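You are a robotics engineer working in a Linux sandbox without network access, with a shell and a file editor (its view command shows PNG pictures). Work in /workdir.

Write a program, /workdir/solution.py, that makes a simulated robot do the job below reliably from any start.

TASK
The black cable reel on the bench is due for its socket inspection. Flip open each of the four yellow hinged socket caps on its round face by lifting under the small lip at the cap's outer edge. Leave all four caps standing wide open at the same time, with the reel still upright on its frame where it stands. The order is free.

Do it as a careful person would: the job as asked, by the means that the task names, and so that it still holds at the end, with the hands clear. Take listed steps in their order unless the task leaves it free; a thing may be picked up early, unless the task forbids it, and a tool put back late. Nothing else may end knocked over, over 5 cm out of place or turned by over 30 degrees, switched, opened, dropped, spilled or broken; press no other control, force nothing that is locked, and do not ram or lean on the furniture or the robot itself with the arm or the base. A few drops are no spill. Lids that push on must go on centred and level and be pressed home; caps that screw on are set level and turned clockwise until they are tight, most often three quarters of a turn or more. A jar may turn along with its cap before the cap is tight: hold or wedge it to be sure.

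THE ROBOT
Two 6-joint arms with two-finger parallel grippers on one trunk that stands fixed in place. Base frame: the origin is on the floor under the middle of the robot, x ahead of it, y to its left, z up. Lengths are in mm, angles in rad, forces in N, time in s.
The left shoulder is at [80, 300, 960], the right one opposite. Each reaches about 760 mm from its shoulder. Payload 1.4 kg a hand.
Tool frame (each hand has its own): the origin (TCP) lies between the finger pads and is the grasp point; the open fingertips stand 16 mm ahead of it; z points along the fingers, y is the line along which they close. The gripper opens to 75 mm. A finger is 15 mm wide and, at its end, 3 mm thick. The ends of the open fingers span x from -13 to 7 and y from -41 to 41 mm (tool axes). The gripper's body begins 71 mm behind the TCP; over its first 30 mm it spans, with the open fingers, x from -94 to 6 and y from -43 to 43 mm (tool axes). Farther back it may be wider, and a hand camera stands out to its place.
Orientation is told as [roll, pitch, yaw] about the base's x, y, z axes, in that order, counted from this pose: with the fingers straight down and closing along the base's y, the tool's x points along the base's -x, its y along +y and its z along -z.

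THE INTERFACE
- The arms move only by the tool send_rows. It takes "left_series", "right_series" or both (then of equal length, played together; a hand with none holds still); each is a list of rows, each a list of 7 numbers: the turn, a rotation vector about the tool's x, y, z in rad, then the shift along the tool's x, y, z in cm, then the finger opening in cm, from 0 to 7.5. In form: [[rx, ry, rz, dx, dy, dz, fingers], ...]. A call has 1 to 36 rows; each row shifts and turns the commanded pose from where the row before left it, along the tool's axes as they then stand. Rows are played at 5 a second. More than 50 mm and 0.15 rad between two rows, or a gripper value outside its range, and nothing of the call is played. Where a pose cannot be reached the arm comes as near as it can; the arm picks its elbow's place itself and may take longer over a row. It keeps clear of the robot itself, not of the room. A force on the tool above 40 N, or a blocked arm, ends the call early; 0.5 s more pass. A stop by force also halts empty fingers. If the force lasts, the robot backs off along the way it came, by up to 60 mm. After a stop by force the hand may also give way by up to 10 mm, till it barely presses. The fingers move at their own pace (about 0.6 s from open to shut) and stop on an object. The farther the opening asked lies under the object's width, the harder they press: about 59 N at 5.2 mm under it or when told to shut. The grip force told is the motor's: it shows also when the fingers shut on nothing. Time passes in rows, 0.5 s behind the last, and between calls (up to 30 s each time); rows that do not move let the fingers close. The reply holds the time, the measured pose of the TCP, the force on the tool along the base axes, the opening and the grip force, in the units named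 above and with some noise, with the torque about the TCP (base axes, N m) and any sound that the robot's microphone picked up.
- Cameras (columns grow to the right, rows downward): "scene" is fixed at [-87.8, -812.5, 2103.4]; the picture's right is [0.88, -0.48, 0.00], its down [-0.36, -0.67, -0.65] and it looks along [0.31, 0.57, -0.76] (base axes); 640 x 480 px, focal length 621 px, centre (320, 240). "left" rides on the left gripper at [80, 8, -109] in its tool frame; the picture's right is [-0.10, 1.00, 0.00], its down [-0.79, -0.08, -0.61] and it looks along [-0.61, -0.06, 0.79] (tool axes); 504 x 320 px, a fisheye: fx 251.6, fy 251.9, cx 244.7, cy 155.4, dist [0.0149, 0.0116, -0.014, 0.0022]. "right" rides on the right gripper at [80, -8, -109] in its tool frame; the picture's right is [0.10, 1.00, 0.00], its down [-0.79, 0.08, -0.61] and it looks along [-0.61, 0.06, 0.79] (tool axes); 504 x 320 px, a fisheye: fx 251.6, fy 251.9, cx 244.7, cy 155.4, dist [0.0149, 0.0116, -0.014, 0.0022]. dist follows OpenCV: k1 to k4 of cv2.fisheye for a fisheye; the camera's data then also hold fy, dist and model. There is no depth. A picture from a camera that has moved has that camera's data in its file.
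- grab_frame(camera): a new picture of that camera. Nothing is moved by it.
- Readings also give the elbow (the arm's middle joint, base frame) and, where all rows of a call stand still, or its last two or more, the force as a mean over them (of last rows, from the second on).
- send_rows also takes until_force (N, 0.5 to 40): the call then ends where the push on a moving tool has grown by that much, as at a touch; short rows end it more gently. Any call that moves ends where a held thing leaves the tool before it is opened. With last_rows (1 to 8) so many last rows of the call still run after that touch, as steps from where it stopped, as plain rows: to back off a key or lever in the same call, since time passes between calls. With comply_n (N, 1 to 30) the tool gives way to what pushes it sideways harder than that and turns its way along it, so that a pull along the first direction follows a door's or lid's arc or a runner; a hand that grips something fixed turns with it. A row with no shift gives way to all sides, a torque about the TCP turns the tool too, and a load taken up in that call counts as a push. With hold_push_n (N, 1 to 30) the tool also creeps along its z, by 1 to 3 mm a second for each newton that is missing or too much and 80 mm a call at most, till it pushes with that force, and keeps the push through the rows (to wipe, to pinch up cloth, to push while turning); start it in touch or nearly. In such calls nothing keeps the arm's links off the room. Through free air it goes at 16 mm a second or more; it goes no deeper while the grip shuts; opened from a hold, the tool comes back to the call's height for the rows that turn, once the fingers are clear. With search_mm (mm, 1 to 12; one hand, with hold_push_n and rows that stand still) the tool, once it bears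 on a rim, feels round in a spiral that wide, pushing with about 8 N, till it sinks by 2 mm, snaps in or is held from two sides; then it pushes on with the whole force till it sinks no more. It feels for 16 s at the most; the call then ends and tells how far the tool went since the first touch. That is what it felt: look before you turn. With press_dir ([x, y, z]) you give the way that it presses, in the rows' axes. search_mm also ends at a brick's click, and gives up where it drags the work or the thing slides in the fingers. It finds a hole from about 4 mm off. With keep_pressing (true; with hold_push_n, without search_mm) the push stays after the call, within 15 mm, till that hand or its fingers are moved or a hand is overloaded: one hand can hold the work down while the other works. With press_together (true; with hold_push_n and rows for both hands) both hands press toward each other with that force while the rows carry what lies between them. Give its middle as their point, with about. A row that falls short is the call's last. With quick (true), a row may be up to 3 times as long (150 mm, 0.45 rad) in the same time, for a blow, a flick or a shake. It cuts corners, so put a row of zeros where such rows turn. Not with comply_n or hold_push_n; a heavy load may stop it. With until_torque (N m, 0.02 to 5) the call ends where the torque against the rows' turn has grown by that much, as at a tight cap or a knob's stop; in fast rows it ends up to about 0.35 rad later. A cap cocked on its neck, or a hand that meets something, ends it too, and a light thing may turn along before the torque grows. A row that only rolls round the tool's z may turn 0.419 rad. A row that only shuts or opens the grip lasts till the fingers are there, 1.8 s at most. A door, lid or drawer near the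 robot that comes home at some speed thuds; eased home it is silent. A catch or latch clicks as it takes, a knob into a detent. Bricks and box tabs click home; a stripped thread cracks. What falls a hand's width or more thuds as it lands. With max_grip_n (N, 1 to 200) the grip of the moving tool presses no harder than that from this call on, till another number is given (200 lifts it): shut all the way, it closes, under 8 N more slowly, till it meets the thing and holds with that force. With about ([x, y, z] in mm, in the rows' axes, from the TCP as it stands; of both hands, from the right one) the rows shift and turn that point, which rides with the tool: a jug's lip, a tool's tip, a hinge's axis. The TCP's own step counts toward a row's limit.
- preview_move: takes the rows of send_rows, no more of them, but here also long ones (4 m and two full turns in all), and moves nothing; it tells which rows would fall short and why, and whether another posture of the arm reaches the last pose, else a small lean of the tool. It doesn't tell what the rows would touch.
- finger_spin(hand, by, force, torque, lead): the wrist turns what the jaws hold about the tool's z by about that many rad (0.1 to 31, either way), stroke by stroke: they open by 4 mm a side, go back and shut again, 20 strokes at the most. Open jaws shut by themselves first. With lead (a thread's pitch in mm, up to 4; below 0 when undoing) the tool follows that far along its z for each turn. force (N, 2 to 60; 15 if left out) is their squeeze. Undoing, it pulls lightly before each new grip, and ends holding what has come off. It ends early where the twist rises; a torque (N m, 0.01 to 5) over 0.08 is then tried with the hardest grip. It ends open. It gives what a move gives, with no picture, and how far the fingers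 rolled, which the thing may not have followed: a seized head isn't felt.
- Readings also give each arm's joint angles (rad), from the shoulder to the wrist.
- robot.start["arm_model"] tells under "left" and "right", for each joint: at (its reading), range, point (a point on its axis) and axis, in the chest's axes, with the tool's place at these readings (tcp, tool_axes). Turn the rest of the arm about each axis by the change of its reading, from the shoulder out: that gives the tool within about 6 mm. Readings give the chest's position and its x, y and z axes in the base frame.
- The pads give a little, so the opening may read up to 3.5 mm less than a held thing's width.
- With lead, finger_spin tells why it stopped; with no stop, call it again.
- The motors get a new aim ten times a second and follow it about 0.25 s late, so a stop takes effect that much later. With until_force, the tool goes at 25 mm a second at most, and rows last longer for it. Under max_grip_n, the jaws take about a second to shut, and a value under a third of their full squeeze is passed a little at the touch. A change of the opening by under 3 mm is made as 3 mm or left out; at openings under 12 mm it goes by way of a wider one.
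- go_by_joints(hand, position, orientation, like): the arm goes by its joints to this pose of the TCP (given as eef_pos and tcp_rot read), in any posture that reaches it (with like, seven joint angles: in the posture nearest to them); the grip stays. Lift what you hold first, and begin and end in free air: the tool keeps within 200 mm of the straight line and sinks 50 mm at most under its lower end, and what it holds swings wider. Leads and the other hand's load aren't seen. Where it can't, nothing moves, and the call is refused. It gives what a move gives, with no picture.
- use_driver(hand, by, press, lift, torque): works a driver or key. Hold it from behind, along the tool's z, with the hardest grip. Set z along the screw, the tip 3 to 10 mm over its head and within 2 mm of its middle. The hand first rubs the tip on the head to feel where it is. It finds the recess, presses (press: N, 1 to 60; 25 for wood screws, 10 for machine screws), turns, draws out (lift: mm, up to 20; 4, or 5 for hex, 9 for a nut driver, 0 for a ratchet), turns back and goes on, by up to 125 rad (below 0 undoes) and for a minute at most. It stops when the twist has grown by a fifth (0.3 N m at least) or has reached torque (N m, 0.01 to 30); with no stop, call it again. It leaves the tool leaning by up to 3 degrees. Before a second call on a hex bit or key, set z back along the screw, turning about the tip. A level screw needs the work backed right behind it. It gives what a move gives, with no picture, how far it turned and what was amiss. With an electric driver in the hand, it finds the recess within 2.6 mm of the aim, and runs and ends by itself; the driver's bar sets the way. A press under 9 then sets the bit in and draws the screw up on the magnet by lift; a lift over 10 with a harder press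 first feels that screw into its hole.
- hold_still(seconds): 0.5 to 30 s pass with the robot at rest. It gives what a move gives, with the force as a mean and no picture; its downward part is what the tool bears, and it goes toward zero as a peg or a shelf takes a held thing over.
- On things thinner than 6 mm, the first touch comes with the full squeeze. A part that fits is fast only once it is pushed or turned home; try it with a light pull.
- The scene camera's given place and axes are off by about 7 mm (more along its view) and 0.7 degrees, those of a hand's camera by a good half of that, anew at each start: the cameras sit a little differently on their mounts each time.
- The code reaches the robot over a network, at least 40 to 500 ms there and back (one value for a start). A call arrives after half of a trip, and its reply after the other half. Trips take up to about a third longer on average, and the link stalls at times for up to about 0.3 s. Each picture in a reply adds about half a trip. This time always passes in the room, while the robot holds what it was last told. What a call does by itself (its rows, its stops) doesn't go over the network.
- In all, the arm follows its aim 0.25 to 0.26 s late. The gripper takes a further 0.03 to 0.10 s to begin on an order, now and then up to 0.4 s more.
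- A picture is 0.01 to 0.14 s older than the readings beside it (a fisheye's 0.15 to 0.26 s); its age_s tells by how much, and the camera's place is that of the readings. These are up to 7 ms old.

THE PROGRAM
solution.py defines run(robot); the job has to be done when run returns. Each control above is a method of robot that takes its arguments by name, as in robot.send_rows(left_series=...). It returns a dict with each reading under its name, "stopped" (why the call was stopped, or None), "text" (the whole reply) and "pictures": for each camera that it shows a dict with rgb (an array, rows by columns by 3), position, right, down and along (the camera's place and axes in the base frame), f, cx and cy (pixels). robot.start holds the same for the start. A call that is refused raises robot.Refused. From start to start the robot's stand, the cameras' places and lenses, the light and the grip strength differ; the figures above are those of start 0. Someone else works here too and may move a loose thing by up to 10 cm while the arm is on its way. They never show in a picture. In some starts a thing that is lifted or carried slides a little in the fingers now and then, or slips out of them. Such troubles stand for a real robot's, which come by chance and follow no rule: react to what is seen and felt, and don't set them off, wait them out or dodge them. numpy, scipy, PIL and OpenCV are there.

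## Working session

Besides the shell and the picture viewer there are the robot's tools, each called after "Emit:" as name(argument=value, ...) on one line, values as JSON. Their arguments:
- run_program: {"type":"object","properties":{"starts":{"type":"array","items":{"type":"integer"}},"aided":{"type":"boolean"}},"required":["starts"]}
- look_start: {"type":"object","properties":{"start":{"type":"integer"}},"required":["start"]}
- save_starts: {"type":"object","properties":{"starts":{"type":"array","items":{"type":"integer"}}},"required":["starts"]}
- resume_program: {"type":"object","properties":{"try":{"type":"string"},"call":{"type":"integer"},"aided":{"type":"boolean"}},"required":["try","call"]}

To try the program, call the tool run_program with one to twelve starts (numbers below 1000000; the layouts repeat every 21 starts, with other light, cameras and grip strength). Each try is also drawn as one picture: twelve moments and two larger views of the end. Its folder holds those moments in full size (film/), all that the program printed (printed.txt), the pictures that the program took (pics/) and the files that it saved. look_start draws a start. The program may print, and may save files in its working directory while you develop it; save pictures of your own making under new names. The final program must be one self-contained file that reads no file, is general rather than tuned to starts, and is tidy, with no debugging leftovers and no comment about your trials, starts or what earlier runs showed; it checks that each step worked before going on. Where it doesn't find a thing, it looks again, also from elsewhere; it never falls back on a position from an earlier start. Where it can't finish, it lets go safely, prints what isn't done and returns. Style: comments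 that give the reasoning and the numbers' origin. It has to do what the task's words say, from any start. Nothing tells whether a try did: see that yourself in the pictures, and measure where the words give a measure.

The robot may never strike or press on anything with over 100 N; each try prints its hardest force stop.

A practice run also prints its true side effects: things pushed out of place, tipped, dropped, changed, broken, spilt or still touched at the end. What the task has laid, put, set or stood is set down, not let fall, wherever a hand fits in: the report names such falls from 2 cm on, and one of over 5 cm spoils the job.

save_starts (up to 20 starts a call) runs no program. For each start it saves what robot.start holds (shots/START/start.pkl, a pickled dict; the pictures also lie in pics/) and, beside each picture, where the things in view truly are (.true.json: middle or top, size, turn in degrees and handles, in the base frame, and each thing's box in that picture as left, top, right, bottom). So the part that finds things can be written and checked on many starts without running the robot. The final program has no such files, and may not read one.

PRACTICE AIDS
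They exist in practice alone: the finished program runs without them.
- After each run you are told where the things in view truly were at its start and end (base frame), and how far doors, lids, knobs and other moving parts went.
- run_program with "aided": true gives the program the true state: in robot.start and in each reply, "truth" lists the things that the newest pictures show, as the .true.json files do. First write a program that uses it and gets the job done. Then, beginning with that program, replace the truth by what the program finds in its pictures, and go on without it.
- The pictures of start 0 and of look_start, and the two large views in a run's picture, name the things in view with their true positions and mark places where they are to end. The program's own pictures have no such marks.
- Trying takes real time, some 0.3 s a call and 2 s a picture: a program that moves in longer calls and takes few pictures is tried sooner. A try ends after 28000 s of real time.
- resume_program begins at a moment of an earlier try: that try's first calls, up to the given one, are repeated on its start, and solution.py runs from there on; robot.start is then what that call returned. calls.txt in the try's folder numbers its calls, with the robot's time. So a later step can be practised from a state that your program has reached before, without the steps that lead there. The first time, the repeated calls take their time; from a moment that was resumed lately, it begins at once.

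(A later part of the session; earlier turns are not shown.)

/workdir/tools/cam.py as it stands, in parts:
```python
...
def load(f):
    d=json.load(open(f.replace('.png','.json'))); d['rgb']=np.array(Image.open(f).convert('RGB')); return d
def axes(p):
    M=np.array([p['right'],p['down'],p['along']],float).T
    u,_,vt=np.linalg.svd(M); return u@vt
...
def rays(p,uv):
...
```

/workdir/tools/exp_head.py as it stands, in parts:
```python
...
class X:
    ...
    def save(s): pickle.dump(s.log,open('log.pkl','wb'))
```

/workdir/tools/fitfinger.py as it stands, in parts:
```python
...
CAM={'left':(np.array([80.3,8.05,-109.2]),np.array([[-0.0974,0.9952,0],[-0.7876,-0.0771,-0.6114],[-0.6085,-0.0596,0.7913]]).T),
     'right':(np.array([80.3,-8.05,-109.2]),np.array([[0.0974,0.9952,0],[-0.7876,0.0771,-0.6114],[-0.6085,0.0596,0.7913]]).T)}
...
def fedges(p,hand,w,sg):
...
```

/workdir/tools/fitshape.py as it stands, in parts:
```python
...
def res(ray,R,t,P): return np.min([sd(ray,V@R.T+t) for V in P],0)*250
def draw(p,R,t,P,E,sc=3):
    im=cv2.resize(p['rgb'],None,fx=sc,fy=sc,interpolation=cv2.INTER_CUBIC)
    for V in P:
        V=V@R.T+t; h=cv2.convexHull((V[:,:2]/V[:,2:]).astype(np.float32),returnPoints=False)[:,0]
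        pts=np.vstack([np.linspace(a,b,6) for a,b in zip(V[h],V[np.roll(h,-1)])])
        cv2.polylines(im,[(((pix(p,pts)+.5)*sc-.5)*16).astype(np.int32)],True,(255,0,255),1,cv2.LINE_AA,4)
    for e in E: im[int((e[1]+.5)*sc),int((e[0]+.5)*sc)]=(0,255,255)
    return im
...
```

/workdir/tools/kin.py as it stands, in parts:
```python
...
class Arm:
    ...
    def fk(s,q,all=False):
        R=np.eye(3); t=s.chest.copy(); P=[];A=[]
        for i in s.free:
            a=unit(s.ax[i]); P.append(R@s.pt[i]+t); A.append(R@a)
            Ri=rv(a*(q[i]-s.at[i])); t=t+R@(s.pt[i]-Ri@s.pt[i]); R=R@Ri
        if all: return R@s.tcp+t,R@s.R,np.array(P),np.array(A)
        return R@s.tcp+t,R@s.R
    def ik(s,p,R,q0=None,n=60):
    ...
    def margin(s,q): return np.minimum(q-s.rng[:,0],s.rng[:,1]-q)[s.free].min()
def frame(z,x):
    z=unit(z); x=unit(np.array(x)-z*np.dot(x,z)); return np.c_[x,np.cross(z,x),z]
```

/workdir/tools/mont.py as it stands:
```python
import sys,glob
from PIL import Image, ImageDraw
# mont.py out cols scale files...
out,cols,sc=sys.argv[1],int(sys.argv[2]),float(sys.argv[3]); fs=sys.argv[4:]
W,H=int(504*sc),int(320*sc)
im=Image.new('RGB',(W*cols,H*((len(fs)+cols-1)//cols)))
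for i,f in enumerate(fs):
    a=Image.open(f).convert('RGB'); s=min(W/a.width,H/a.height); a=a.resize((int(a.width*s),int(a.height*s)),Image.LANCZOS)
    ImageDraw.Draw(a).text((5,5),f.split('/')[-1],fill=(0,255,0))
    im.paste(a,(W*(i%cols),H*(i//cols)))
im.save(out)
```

View /workdir/view/a.png

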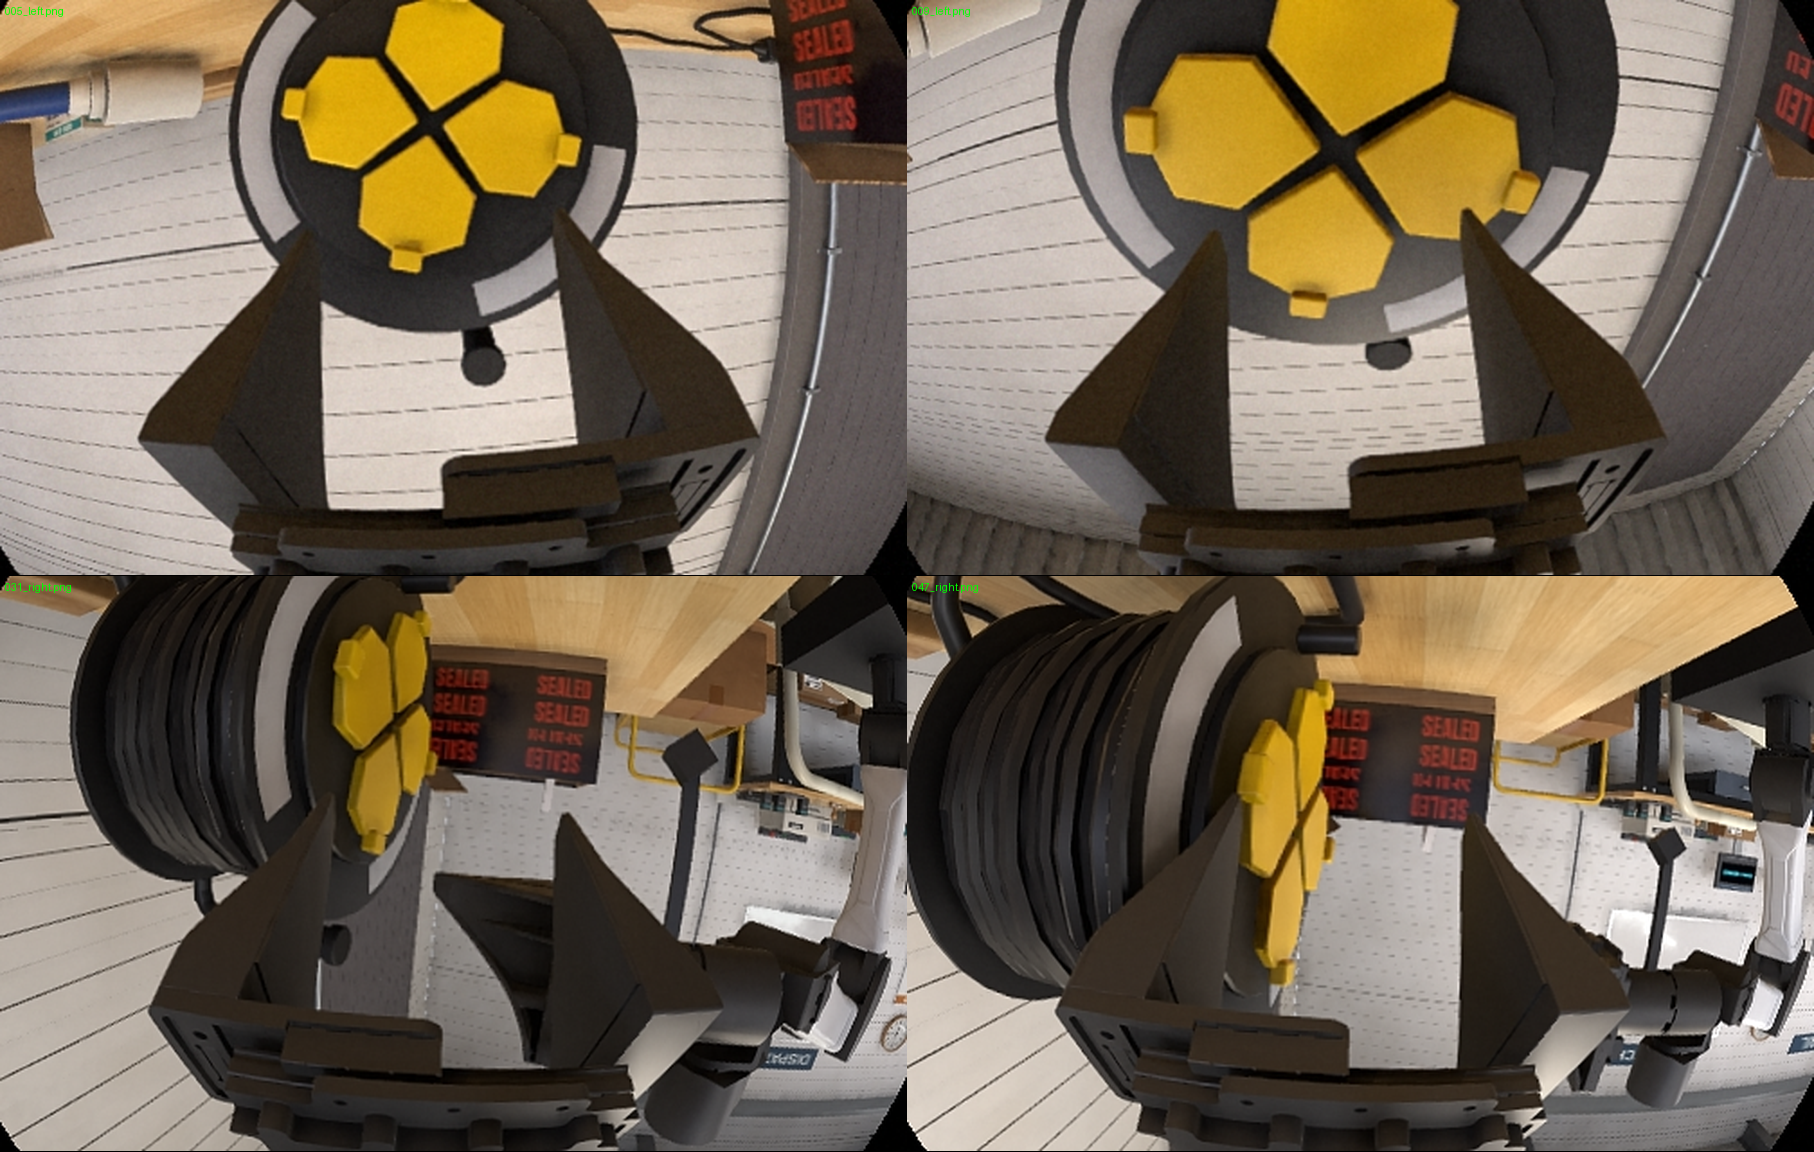

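```bash
cd /workdir && python3 - <<'E'
import sys,glob; sys.path.insert(0,'/workdir/tools')
from cam import *
ims=[]
fs=[]
for s in (1,3,5,7,9,16,19):
    for h in ('left','right'):
        g=sorted(glob.glob(f'runs/005_start{s}/pics/*_{h}.png')); fs+=g[:3]
for f in fs:
    p=load(f); a=p['rgb'][100:190,140:360]
    a=cv2.resize(a,None,fx=1.4,fy=1.4,interpolation=cv2.INTER_CUBIC); cv2.putText(a,f[14:].replace('/pics',''),(90,20),0,0.4,(0,255,0))
    ims.append(a)
Image.fromarray(np.vstack([np.hstack(ims[i:i+6]) for i in range(0,42,6)])).save('/workdir/view/a.png')
E
```

```text
(no output)
```

View /workdir/view/a.png

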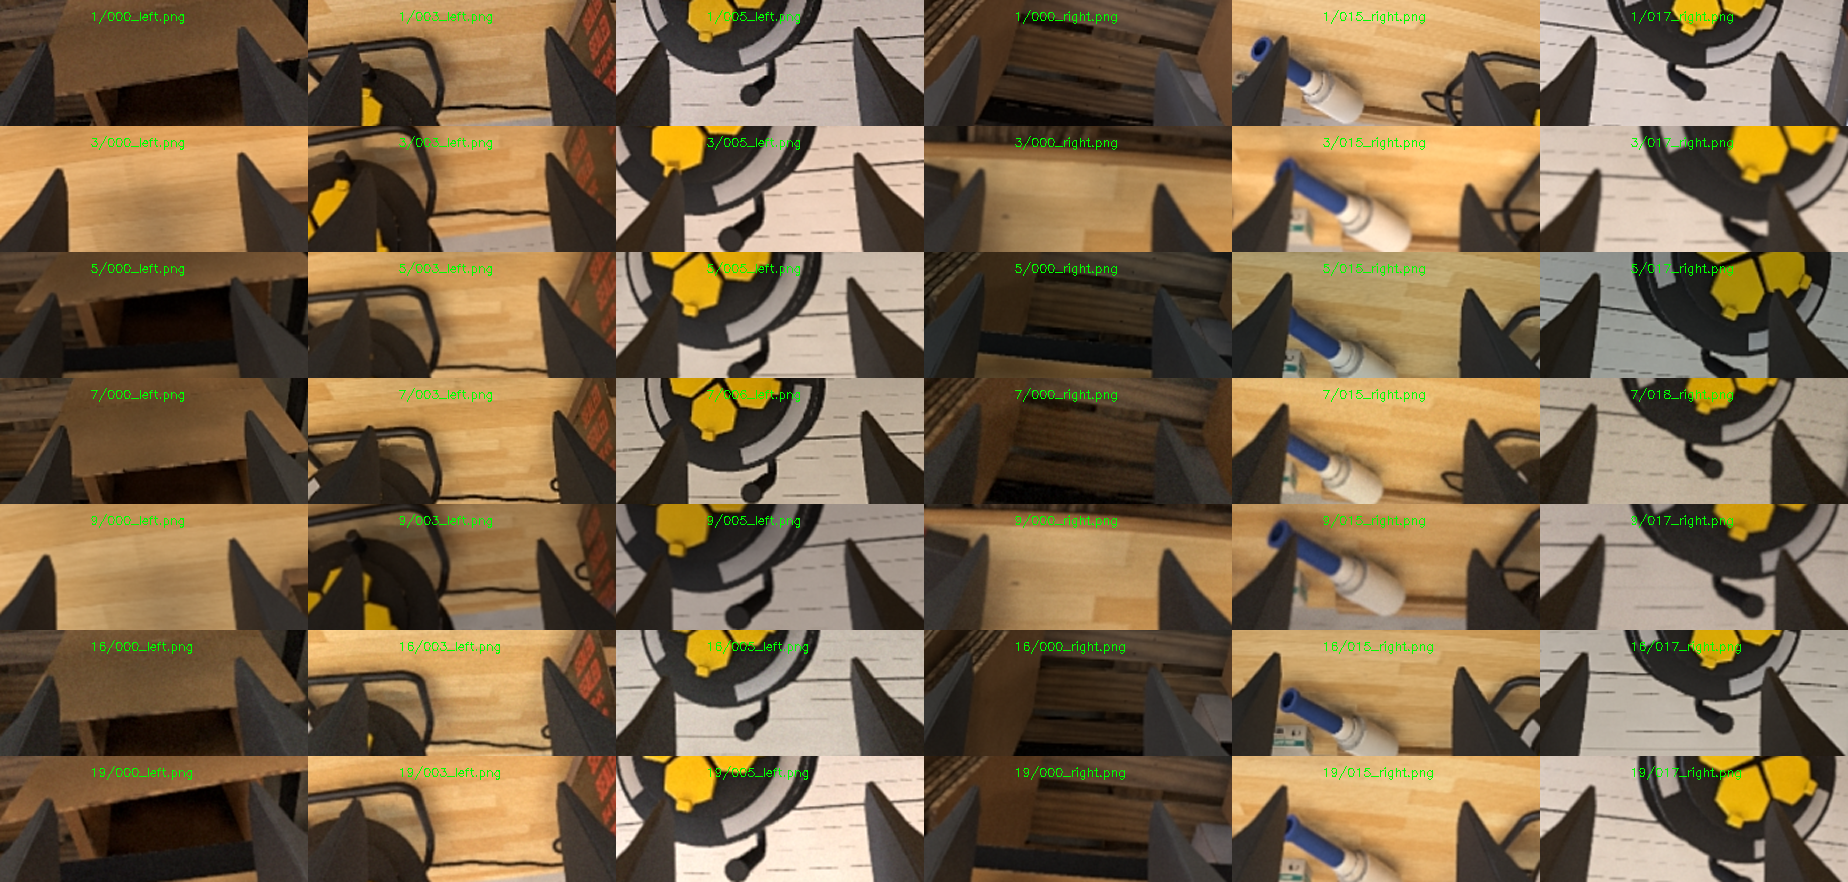

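```bash
cd /workdir && cat > tools/fitfinger2.py <<'E'
import sys,glob; sys.path.insert(0,'tools')
from fitfinger import *
def finger(sh,sg,w):
    xb,t0,ta,xc,zc,xd,ch,tb=sh
    V=np.array([(6-ch,0,16),(6-ch,t0,16),(6,0,16-ch),(6,t0+ch*.2,16-ch),(xb,0,16),(xb,t0,16),(6,0,-8),(6,ta,-8),(xc,0,zc),(xd,0,-8),(xd,tb,-8)])
    return V*[1,sg,1]+[0,sg*w/2,0]
D=[]
for s in (1,3,5,7,9,16,19):
    for h in ('left','right'):
        g=sorted(glob.glob(f'runs/005_start{s}/pics/*_{h}.png'))[:4]
        ps=[load(f) for f in g]; p=ps[0]; p['rgb']=np.max([q['rgb'] for q in ps],0)
        E=np.vstack([fedges(p,h,75,sg) for sg in (1,-1)]); D.append((p,h,E,rays(p,E)))
def sol(sh,h,d): c,A=CAM[h]; return [(finger(sh,sg,75)-c-d)@A for sg in (1,-1)]
sh0=np.array([-4,2.5,7,-12,8,-28,1,6]); n=len(sh0)
def f(x): return np.concatenate([res(r,np.eye(3),0,sol(x[:n],h,x[n+3*i:n+3+3*i])) for i,(p,h,E,r) in enumerate(D)]+[(x[:n]-sh0)*.05,x[n:]*0.02])
x=np.r_[sh0,np.zeros(3*len(D))]
for fs in (5,0.4): x=least_squares(f,x,loss='cauchy',f_scale=fs,max_nfev=30).x
print(x[:n]); d=x[n:].reshape(-1,3); print(d.T,d.mean(0),d.std(0)); ims=[]
for i,(p,h,E,r) in enumerate(D[:12]):
    print(np.median(np.abs(res(r,np.eye(3),0,sol(x[:n],h,d[i])))).round(2),end=' ')
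    im=draw(p,np.eye(3),0,sol(x[:n],h,d[i]),E,sc=5); ims.append(im[520:850,700:1750][:,np.r_[30:330,720:1020]])
Image.fromarray(np.vstack([np.hstack(ims[i:i+3]) for i in (0,3,6,9)])).save('view/a.png')
E
python3 tools/fitfinger2.py
```

```text
[ -5.34   2.2    6.49 -12.46   8.44 -25.85   1.08  28.44]
[[-6.9  -0.17 -0.64  6.05 -1.09 -2.33 -0.31 -3.28  0.04 -0.01 -3.08 -3.04 -9.47  0.39]
 [ 1.16  0.52 -1.59 -0.43  1.28  0.47 -3.77  0.64  3.24 -2.26  0.59  4.86 -2.6   2.09]
 [ 8.65  4.64 -1.4   0.6  -2.22 -3.6   2.73  1.84  3.6  -0.59  3.89 -0.96 13.06 -0.87]] [-1.7  0.3  2.1] [3.49 2.24 4.36]
0.18 0.07 0.09 0.09 0.12 0.07 0.12 0.08 0.08 0.13 0.42 0.13 
```

View /workdir/view/a.png

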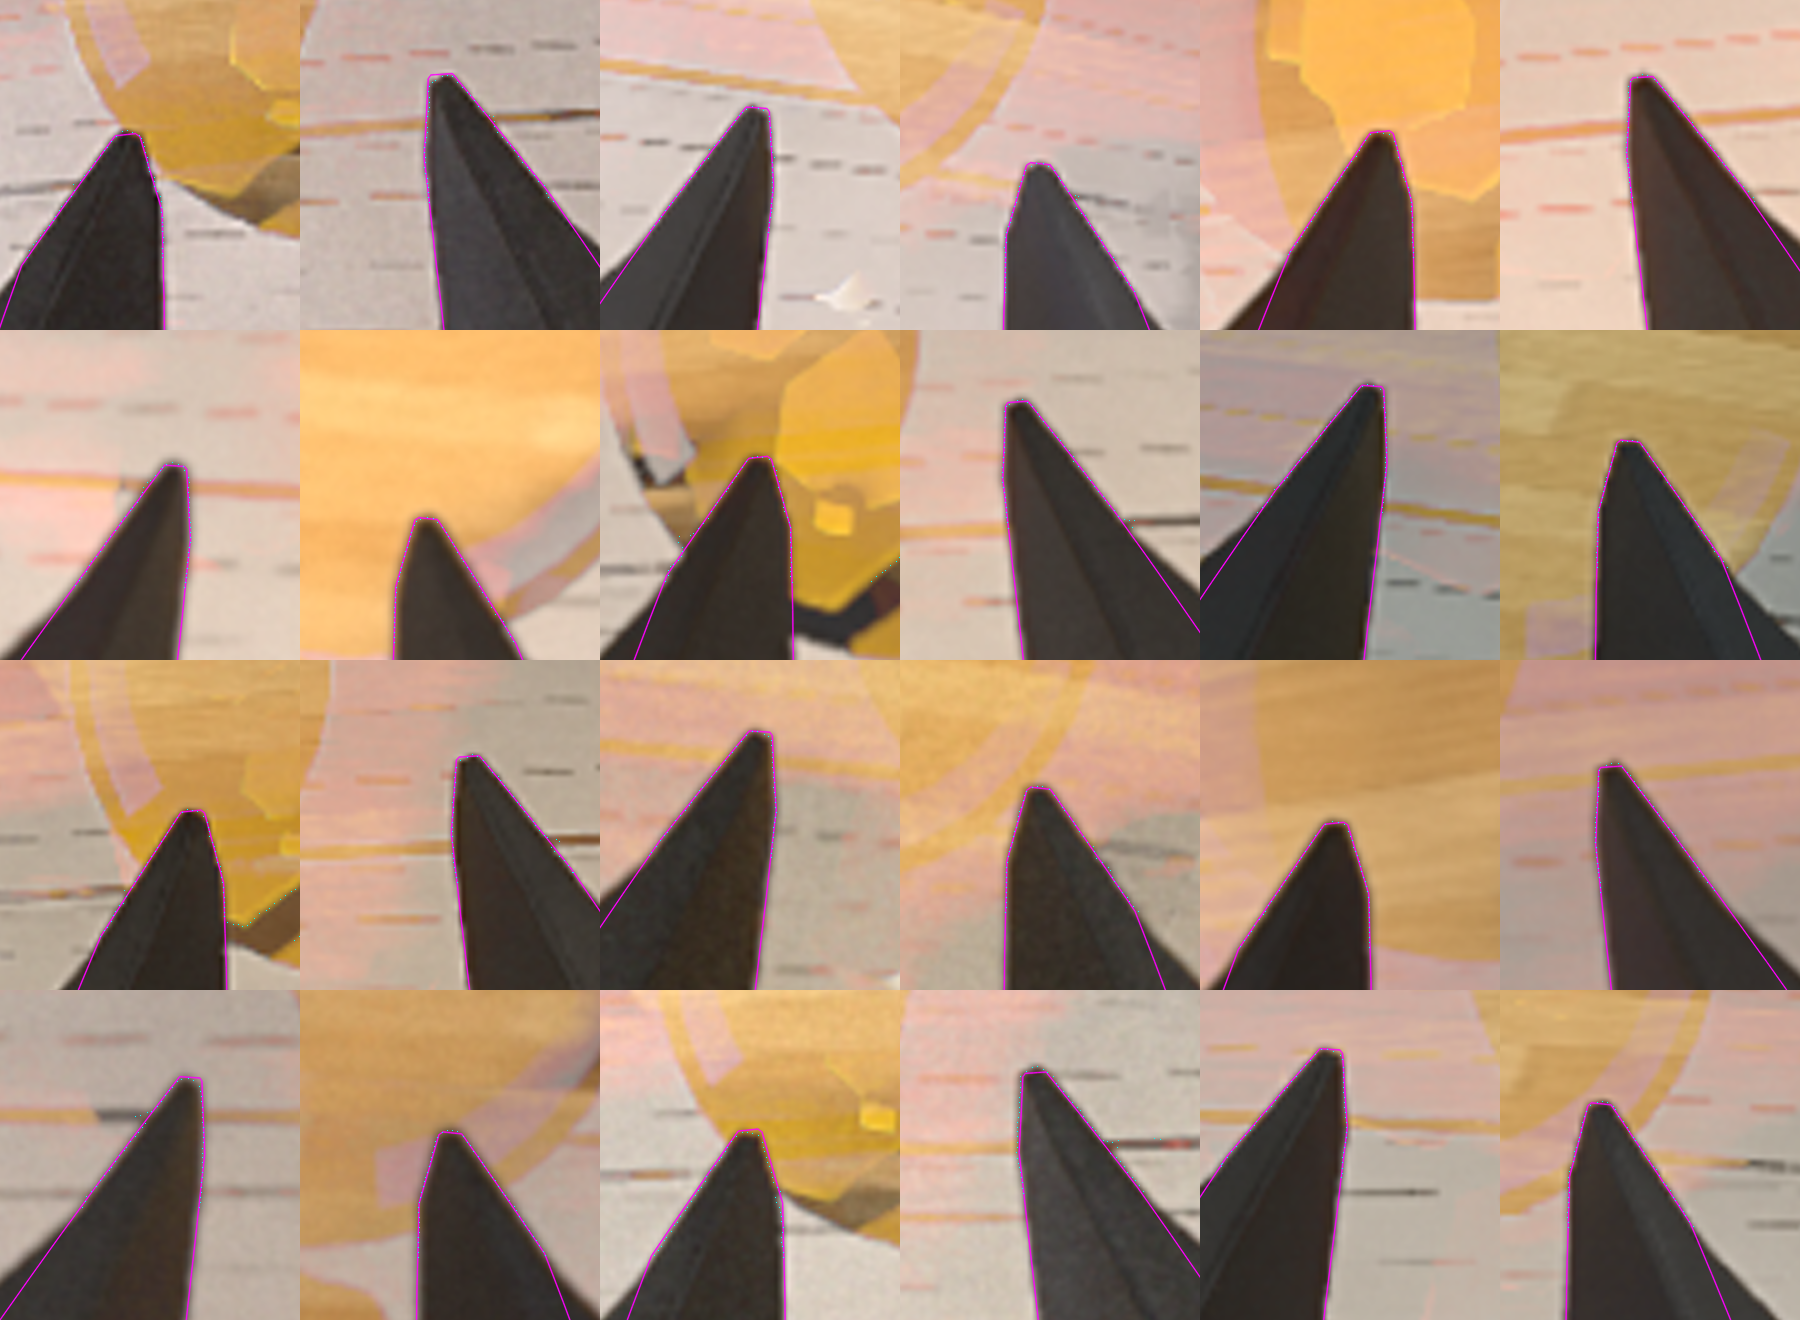

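```bash
cd /workdir && python3 - <<'E'
import sys,pickle; sys.path.insert(0,'tools')
from fitshape import *
R0=np.diag([-1.,1,-1])
for s in range(24):
    st=pickle.load(open(f'shots/{s}/start.pkl','rb')); out=[]
    for h in ('left','right'):
        p=st['pictures'][h]; R=Rot.from_euler('xyz',st[h+'_tcp_rot']).as_matrix()@R0; c=R.T@(p['position']-np.array(st[h+'_eef_pos'])); A=R.T@axes(p)
        out.append(f"{c.round(1)} {np.degrees(Rot.from_matrix(A).as_euler('xyz')).round(1)} {p['f']} {p['cx']} {p['cy']}")
    print(s,' | '.join(out))
E
```

```text
0 [  79.8    8.1 -108.2] [-37.7  -0.   95.6] 251.6 244.7 155.4 | [  79.6   -7.9 -109.6] [-37.7  -0.   84.3] 251.6 244.7 155.4
1 [  80.1    7.9 -108.4] [-37.6   0.   95.6] 251.6 244.7 155.4 | [  80.5   -7.4 -109.5] [-37.7   0.1  84.4] 251.6 244.7 155.4
2 [  80.3    8.2 -108.2] [-37.7   0.   95.5] 251.6 244.7 155.4 | [  79.6   -7.8 -109.7] [-37.9  -0.   84.3] 251.6 244.7 155.4
3 [  80.2    7.8 -108.2] [-37.8  -0.   95.7] 251.6 244.7 155.4 | [  80.    -8.2 -109.5] [-37.8   0.1  84.6] 251.6 244.7 155.4
4 [  79.8    8.  -108.3] [-37.7  -0.1  95.7] 251.6 244.7 155.4 | [  80.    -8.1 -109.6] [-37.7  -0.   84.5] 251.6 244.7 155.4
5 [  80.4    8.  -108.4] [-37.8  -0.   95.6] 251.6 244.7 155.4 | [  80.3   -7.9 -109.5] [-37.8   0.   84.4] 251.6 244.7 155.4
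6 [  79.8    7.7 -108. ] [-37.7   0.   95.5] 251.6 244.7 155.4 | [  80.    -8.4 -109.6] [-37.7   0.   84.4] 251.6 244.7 155.4
7 [  80.1    7.9 -108.4] [-37.8  -0.   95.6] 251.6 244.7 155.4 | [  80.1   -8.1 -109.3] [-37.8  -0.   84.4] 251.6 244.7 155.4
8 [  79.9    7.7 -108.2] [-37.7   0.1  95.6] 251.6 244.7 155.4 | [  80.    -8.  -109.5] [-37.7   0.1  84.4] 251.6 244.7 155.4
9 [  80.1    7.6 -107.8] [-37.8   0.   95.6] 251.6 244.7 155.4 | [  80.1   -7.9 -109.7] [-37.8  -0.   84.5] 251.6 244.7 155.4
10 [  79.9    7.8 -108. ] [-37.7   0.1  95.6] 251.6 244.7 155.4 | [  79.5   -8.2 -109.7] [-37.6   0.1  84.4] 251.6 244.7 155.4
11 [  80.     7.6 -108.5] [-37.6  -0.1  95.6] 251.6 244.7 155.4 | [  80.8   -8.3 -109.3] [-37.6  -0.1  84.4] 251.6 244.7 155.4
12 [  80.3    7.8 -108.1] [-37.9   0.1  95.6] 251.6 244.7 155.4 | [  80.2   -7.7 -109.4] [-37.8   0.1  84.4] 251.6 244.7 155.4
13 [  80.4    7.6 -108. ] [-37.7   0.1  95.5] 251.6 244.7 155.4 | [  80.2   -7.7 -109.5] [-37.7   0.1  84.3] 251.6 244.7 155.4
14 [  79.9    7.7 -107.8] [-37.7   0.1  95.6] 251.6 244.7 155.4 | [  80.2   -7.8 -109.7] [-37.7   0.2  84.4] 251.6 244.7 155.4
15 [  80.7    8.  -108.1] [-37.8   0.   95.6] 251.6 244.7 155.4 | [  80.3   -7.7 -109.2] [-37.8   0.1  84.4] 251.6 244.7 155.4
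16 [  80.3    7.9 -108.2] [-37.8   0.   95.6] 251.6 244.7 155.4 | [  79.9   -7.3 -109.7] [-37.8   0.1  84.4] 251.6 244.7 155.4
17 [  79.9    7.8 -108.4] [-37.8   0.2  95.6] 251.6 244.7 155.4 | [  79.7   -8.  -109.5] [-37.9   0.1  84.4] 251.6 244.7 155.4
18 [  80.3    7.9 -108. ] [-37.7   0.   95.6] 251.6 244.7 155.4 | [  79.7   -7.6 -109.6] [-37.7   0.1  84.4] 251.6 244.7 155.4
19 [  80.     7.8 -108.5] [-37.7  -0.1  95.6] 251.6 244.7 155.4 | [  80.2   -8.3 -109.7] [-37.6   0.   84.3] 251.6 244.7 155.4
20 [  80.5    7.9 -108.1] [-37.8   0.1  95.7] 251.6 244.7 155.4 | [  80.4   -7.7 -109.2] [-37.9   0.1  84.5] 251.6 244.7 155.4
21 [  81.2    7.8 -107.5] [-37.7  -0.1  95.8] 251.6 244.7 155.4 | [  78.6   -7.5 -107.8] [-37.7  -0.1  84.6] 251.6 244.7 155.4
22 [  80.1    7.8 -108.2] [-37.8  -0.1  95.7] 251.6 244.7 155.4 | [  80.3   -8.2 -109.6] [-37.8  -0.   84.4] 251.6 244.7 155.4
23 [  80.3    8.  -108.3] [-37.7  -0.1  95.7] 251.6 244.7 155.4 | [  80.1   -8.1 -109.3] [-37.7  -0.   84.4] 251.6 244.7 155.4
```

```bash
cd /workdir && python3 tools/mont.py view/a.png 3 1.25 runs/005_start{3,19,1,16,5,9}/pics/005_left.png
```

```text
(no output)
```

View /workdir/view/a.png

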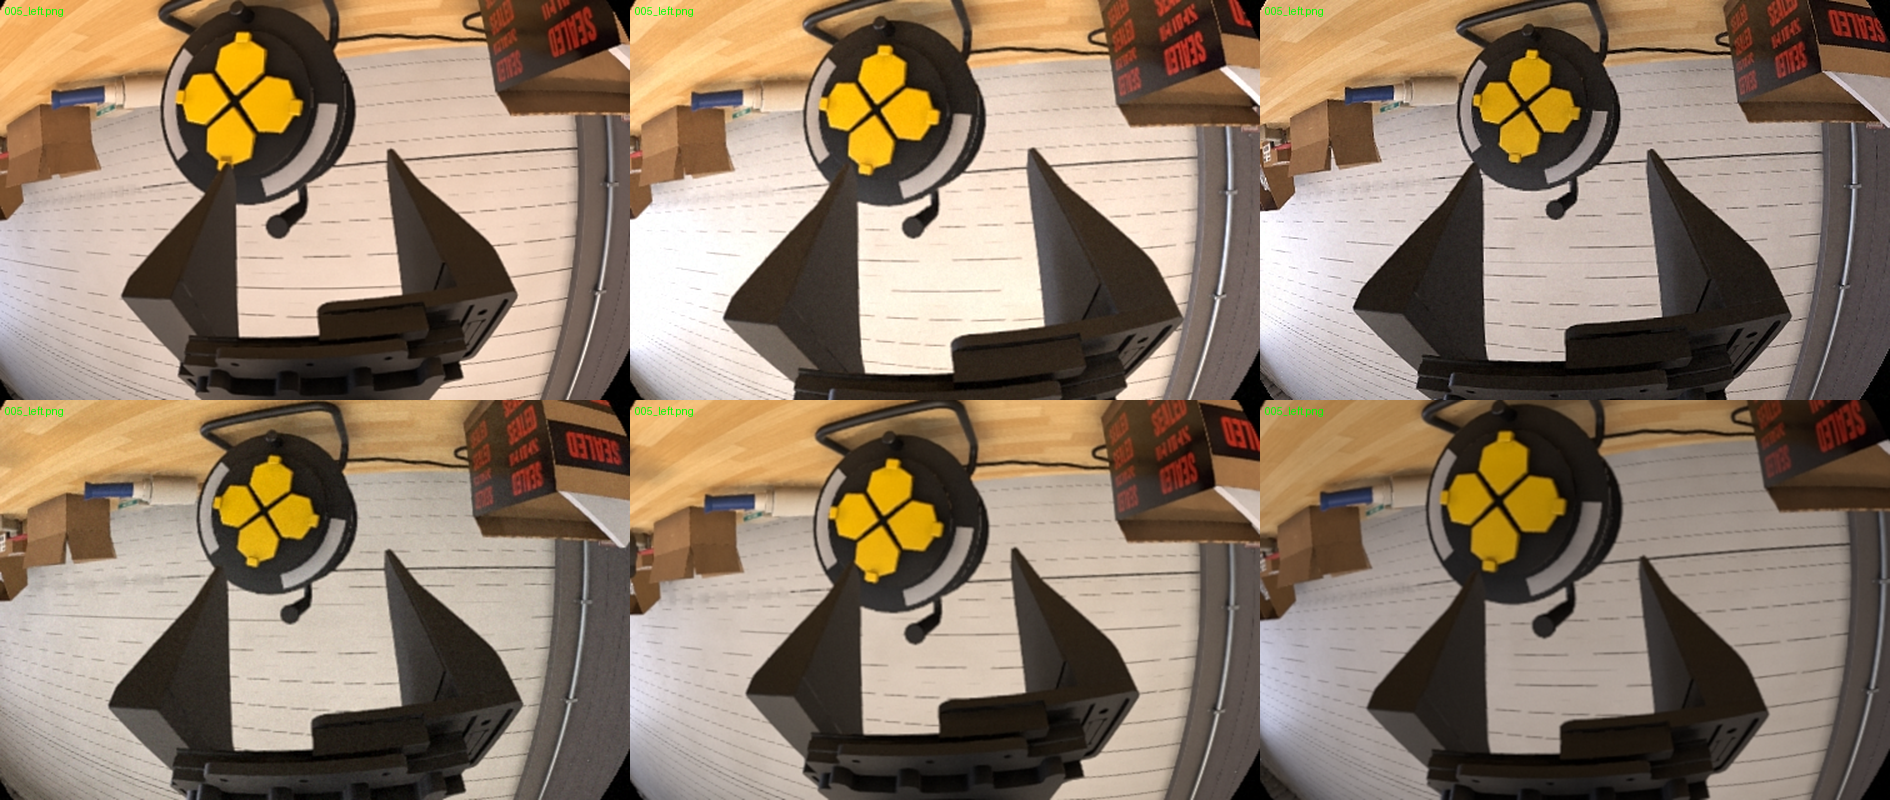

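```bash
cd /workdir && cat > tools/reach2.py <<'E'
import sys; sys.path.insert(0,'tools')
from kin import *
st=pickle.load(open('shots/0/start.pkl','rb'))
np.set_printoptions(precision=2,suppress=True,linewidth=200)
print(np.array(st['arm_model']['left']['range']))
n=np.array([-1.,0,0])
for k,nm in enumerate(['top','right','bottom','left']):
  ang=np.radians(-15.3-90*k); u=np.array([0,np.sin(ang),np.cos(ang)]); t=np.cross(n,u)
  sg=1 if t[2]<0 else -1
  for hand in ['left','right']:
    if (nm,hand) in (('right','left'),('left','right')): continue
    a=Arm(st,hand)
    for psi in ([-20,0,20] if nm!='bottom' else [-15,0,15,30]):
      out=[]
      for th in ([20,30,40,50] if nm!='bottom' else [10,15,20,25]):
        s=''
        for fx in [460,560,660,760]:
            th_=np.radians(th); z=-n*np.cos(th_)-u*np.sin(th_); R=frame(z,sg*t); m=R[:,1]*np.sign(R[:,1]@u)
            ps=np.radians(psi); x=R[:,0]; R=frame(z*np.cos(ps)+x*np.sin(ps),x)
            mg=9;hw=999
            for (uu,zz) in ((77,-4),(15,55),(90,60)):
                tip=np.array([fx,80,1052])+uu*u+zz*n; p=tip-16*R[:,2]-20*m
                q,e=a.ik(p,R,[0,0.5,0,1.5,0,1.57,0]); mg=min(mg,a.margin(q) if e<1 else -1)
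                _,_,P,A=a.fk(q,True); 
                if uu==77: hw=(p-240*R[:,2]-44*R[:,0])[2]-900
            s+=f'{mg:.2f} ' if mg>-1 else '---- '
        out.append(f'{th}[{s}h{hw:.0f}]')
      print(nm,hand,psi,' '.join(out))
E
python3 tools/reach2.py
```

```text
[[-2.58  3.02]
 [-1.54  2.06]
 [ 0.    0.  ]
 [ 0.03  3.05]
 [-1.54  1.54]
 [ 0.03  3.11]
 [-2.06  2.06]]
top left -20 20[---- 0.27 0.46 ---- h280] 30[---- ---- ---- ---- h321] 40[---- ---- ---- ---- h358] 50[---- ---- ---- ---- h391]
top left 0 20[0.28 0.46 0.54 ---- h304] 30[0.09 0.31 0.42 ---- h345] 40[---- 0.18 ---- ---- h382] 50[---- ---- ---- ---- h415]
top left 20 20[0.46 0.55 0.59 ---- h317] 30[0.34 0.45 0.51 ---- h352] 40[0.23 0.36 ---- ---- h385] 50[0.14 0.28 ---- ---- h415]
top right -20 20[0.87 0.95 0.79 ---- h280] 30[1.00 1.04 ---- ---- h321] 40[1.01 0.90 ---- ---- h358] 50[0.77 ---- ---- ---- h391]
top right 0 20[0.55 0.71 ---- ---- h304] 30[0.70 ---- ---- ---- h345] 40[0.41 ---- ---- ---- h382] 50[---- ---- ---- ---- h415]
top right 20 20[---- ---- ---- ---- h317] 30[---- ---- ---- ---- h352] 40[---- ---- ---- ---- h385] 50[---- ---- ---- ---- h415]
right right -20 20[---- ---- 0.01 0.29 h69] 30[---- ---- ---- 0.23 h58] 40[---- ---- ---- 0.17 h48] 50[---- ---- ---- ---- h39]
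right right 0 20[0.43 0.50 0.62 0.73 h156] 30[0.34 0.40 0.54 0.76 h145] 40[0.26 0.32 0.46 0.69 h135] 50[0.16 0.24 0.39 0.54 h126]
right right 20 20[0.79 1.06 1.16 ---- h241] 30[0.71 0.99 1.22 ---- h231] 40[0.65 0.96 1.16 ---- h222] 50[0.63 0.96 0.97 ---- h214]
bottom left -15 10[---- ---- ---- 0.25 h47] 15[---- ---- ---- 0.12 h26] 20[---- ---- ---- 0.00 h4] 25[---- ---- ---- ---- h-16]
bottom left 0 10[---- ---- 0.09 0.36 h65] 15[---- ---- ---- 0.23 h44] 20[---- ---- ---- 0.11 h23] 25[---- ---- ---- 0.01 h2]
bottom left 15 10[---- 0.05 0.26 0.51 h86] 15[---- ---- 0.11 0.38 h66] 20[---- ---- ---- 0.27 h47] 25[---- ---- ---- 0.16 h28]
bottom left 30 10[0.15 0.26 0.45 0.71 h107] 15[---- 0.10 0.32 0.59 h90] 20[---- ---- 0.19 0.47 h74] 25[---- ---- 0.07 0.37 h58]
bottom right -15 10[---- 0.14 0.40 ---- h47] 15[---- 0.00 0.28 ---- h26] 20[---- ---- 0.18 ---- h4] 25[---- ---- 0.11 ---- h-16]
bottom right 0 10[---- 0.29 ---- ---- h65] 15[---- 0.09 ---- ---- h44] 20[---- ---- ---- ---- h23] 25[---- ---- ---- ---- h2]
bottom right 15 10[---- 0.19 ---- ---- h86] 15[---- 0.06 ---- ---- h66] 20[---- ---- ---- ---- h47] 25[---- ---- ---- ---- h28]
bottom right 30 10[---- ---- ---- ---- h107] 15[---- ---- ---- ---- h90] 20[---- ---- ---- ---- h74] 25[---- ---- ---- ---- h58]
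left left -20 20[0.16 0.19 0.32 0.52 h146] 30[0.19 0.28 0.39 0.59 h157] 40[0.23 0.35 0.46 0.66 h167] 50[0.30 0.41 0.51 0.64 h176]
left left 0 20[0.48 0.72 1.00 0.99 h233] 30[0.51 0.76 1.08 0.89 h244] 40[0.56 0.83 0.98 0.67 h254] 50[0.62 0.77 0.76 ---- h263]
left left 20 20[0.88 1.12 1.15 ---- h312] 30[0.90 1.16 1.08 ---- h322] 40[0.95 1.18 0.93 ---- h331] 50[0.99 1.02 0.65 ---- h339]
```

```bash
cd /workdir && python3 - <<'E'
import sys,glob; sys.path.insert(0,'tools')
from cam import *
ims=[]
fs=[]
for s in (1,3,5,7,9,16,19):
    for h in ('left','right'):
        g=sorted(glob.glob(f'runs/005_start{s}/pics/*_{h}.png')); fs+=[g[2]]
import matplotlib
E
python3 - <<'E'
import sys,glob; sys.path.insert(0,'/workdir/tools')
from cam import *
np.set_printoptions(precision=2,suppress=True,linewidth=200)
for s in (1,3,5,7,9,16,19):
    for h in ('left','right'):
        g=sorted(glob.glob(f'/workdir/runs/005_start{s}/pics/*_{h}.png'))
        o=[]
        for f in g[2:4]:
            a=cv2.GaussianBlur(load(f)['rgb'],(0,0),0.8).astype(float); r,gg,b=a[...,0],a[...,1],a[...,2]
            m=((b<0.3*gg)&(gg>0.66*r)&(gg>50)).astype(np.uint8); m=cv2.erode(m,np.ones((7,7)))>0
            o.append(f"cap {np.percentile((b/gg)[m],[2,50,98])} {np.percentile((gg/r)[m],[2,50,98])} G{np.percentile(gg[m],[2,50]).round()}")
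        a=cv2.GaussianBlur(load(g[1])['rgb'],(0,0),0.8).astype(float)[60:110,200:300] if h=='left' else cv2.GaussianBlur(load(g[1])['rgb'],(0,0),0.8).astype(float)[60:110,220:320]
        r,gg,b=a[...,0],a[...,1],a[...,2]; m=gg>80
        print(s,h[0],o[1],'wood',np.percentile((b/gg)[m],[2,50,98]),np.percentile((gg/r)[m],[2,50,98]))
E
```

```text
1 l cap [0.03 0.11 0.26] [0.71 0.73 0.75] G[117. 135.] wood [0.62 0.68 0.71] [0.75 0.79 0.82]
1 r cap [0.02 0.06 0.16] [0.73 0.75 0.77] G[121. 141.] wood [0.6  0.63 0.72] [0.76 0.78 0.84]
3 l cap [0.   0.05 0.19] [0.68 0.7  0.72] G[138. 165.] wood [0.55 0.58 0.64] [0.69 0.72 0.76]
3 r cap [0.01 0.05 0.16] [0.71 0.73 0.75] G[127. 160.] wood [0.56 0.64 0.67] [0.73 0.78 0.84]
5 l cap [0.01 0.08 0.24] [0.7  0.72 0.75] G[116. 134.] wood [0.56 0.62 0.66] [0.74 0.78 0.81]
5 r cap [0.02 0.05 0.17] [0.78 0.81 0.83] G[100. 127.] wood [0.58 0.6  0.7 ] [0.81 0.83 0.89]
7 l cap [0.01 0.05 0.21] [0.69 0.72 0.75] G[106. 128.] wood [0.56 0.61 0.64] [0.76 0.78 0.8 ]
7 r cap [0.   0.02 0.13] [0.72 0.74 0.76] G[114. 140.] wood [0.52 0.55 0.65] [0.73 0.76 0.83]
9 l cap [0.02 0.08 0.24] [0.71 0.73 0.75] G[107. 122.] wood [0.57 0.6  0.66] [0.72 0.75 0.79]
9 r cap [0.02 0.05 0.15] [0.72 0.73 0.75] G[106. 127.] wood [0.58 0.64 0.68] [0.74 0.78 0.81]
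16 l cap [0.02 0.08 0.23] [0.73 0.76 0.78] G[121. 142.] wood [0.62 0.66 0.68] [0.79 0.81 0.83]
16 r cap [0.01 0.04 0.16] [0.75 0.76 0.78] G[120. 143.] wood [0.56 0.59 0.68] [0.76 0.77 0.83]
19 l cap [0.01 0.08 0.25] [0.7  0.72 0.74] G[136. 153.] wood [0.58 0.66 0.7 ] [0.74 0.79 0.82]
19 r cap [0.01 0.04 0.15] [0.71 0.73 0.76] G[138. 162.] wood [0.57 0.6  0.71] [0.75 0.77 0.87]Traceback (most recent call last):
  File "<stdin>", line 8, in <module>
ModuleNotFoundError: No module named 'matplotlib'
<stdin>:11: RuntimeWarning: divide by zero encountered in divide
<stdin>:11: RuntimeWarning: invalid value encountered in divide
```

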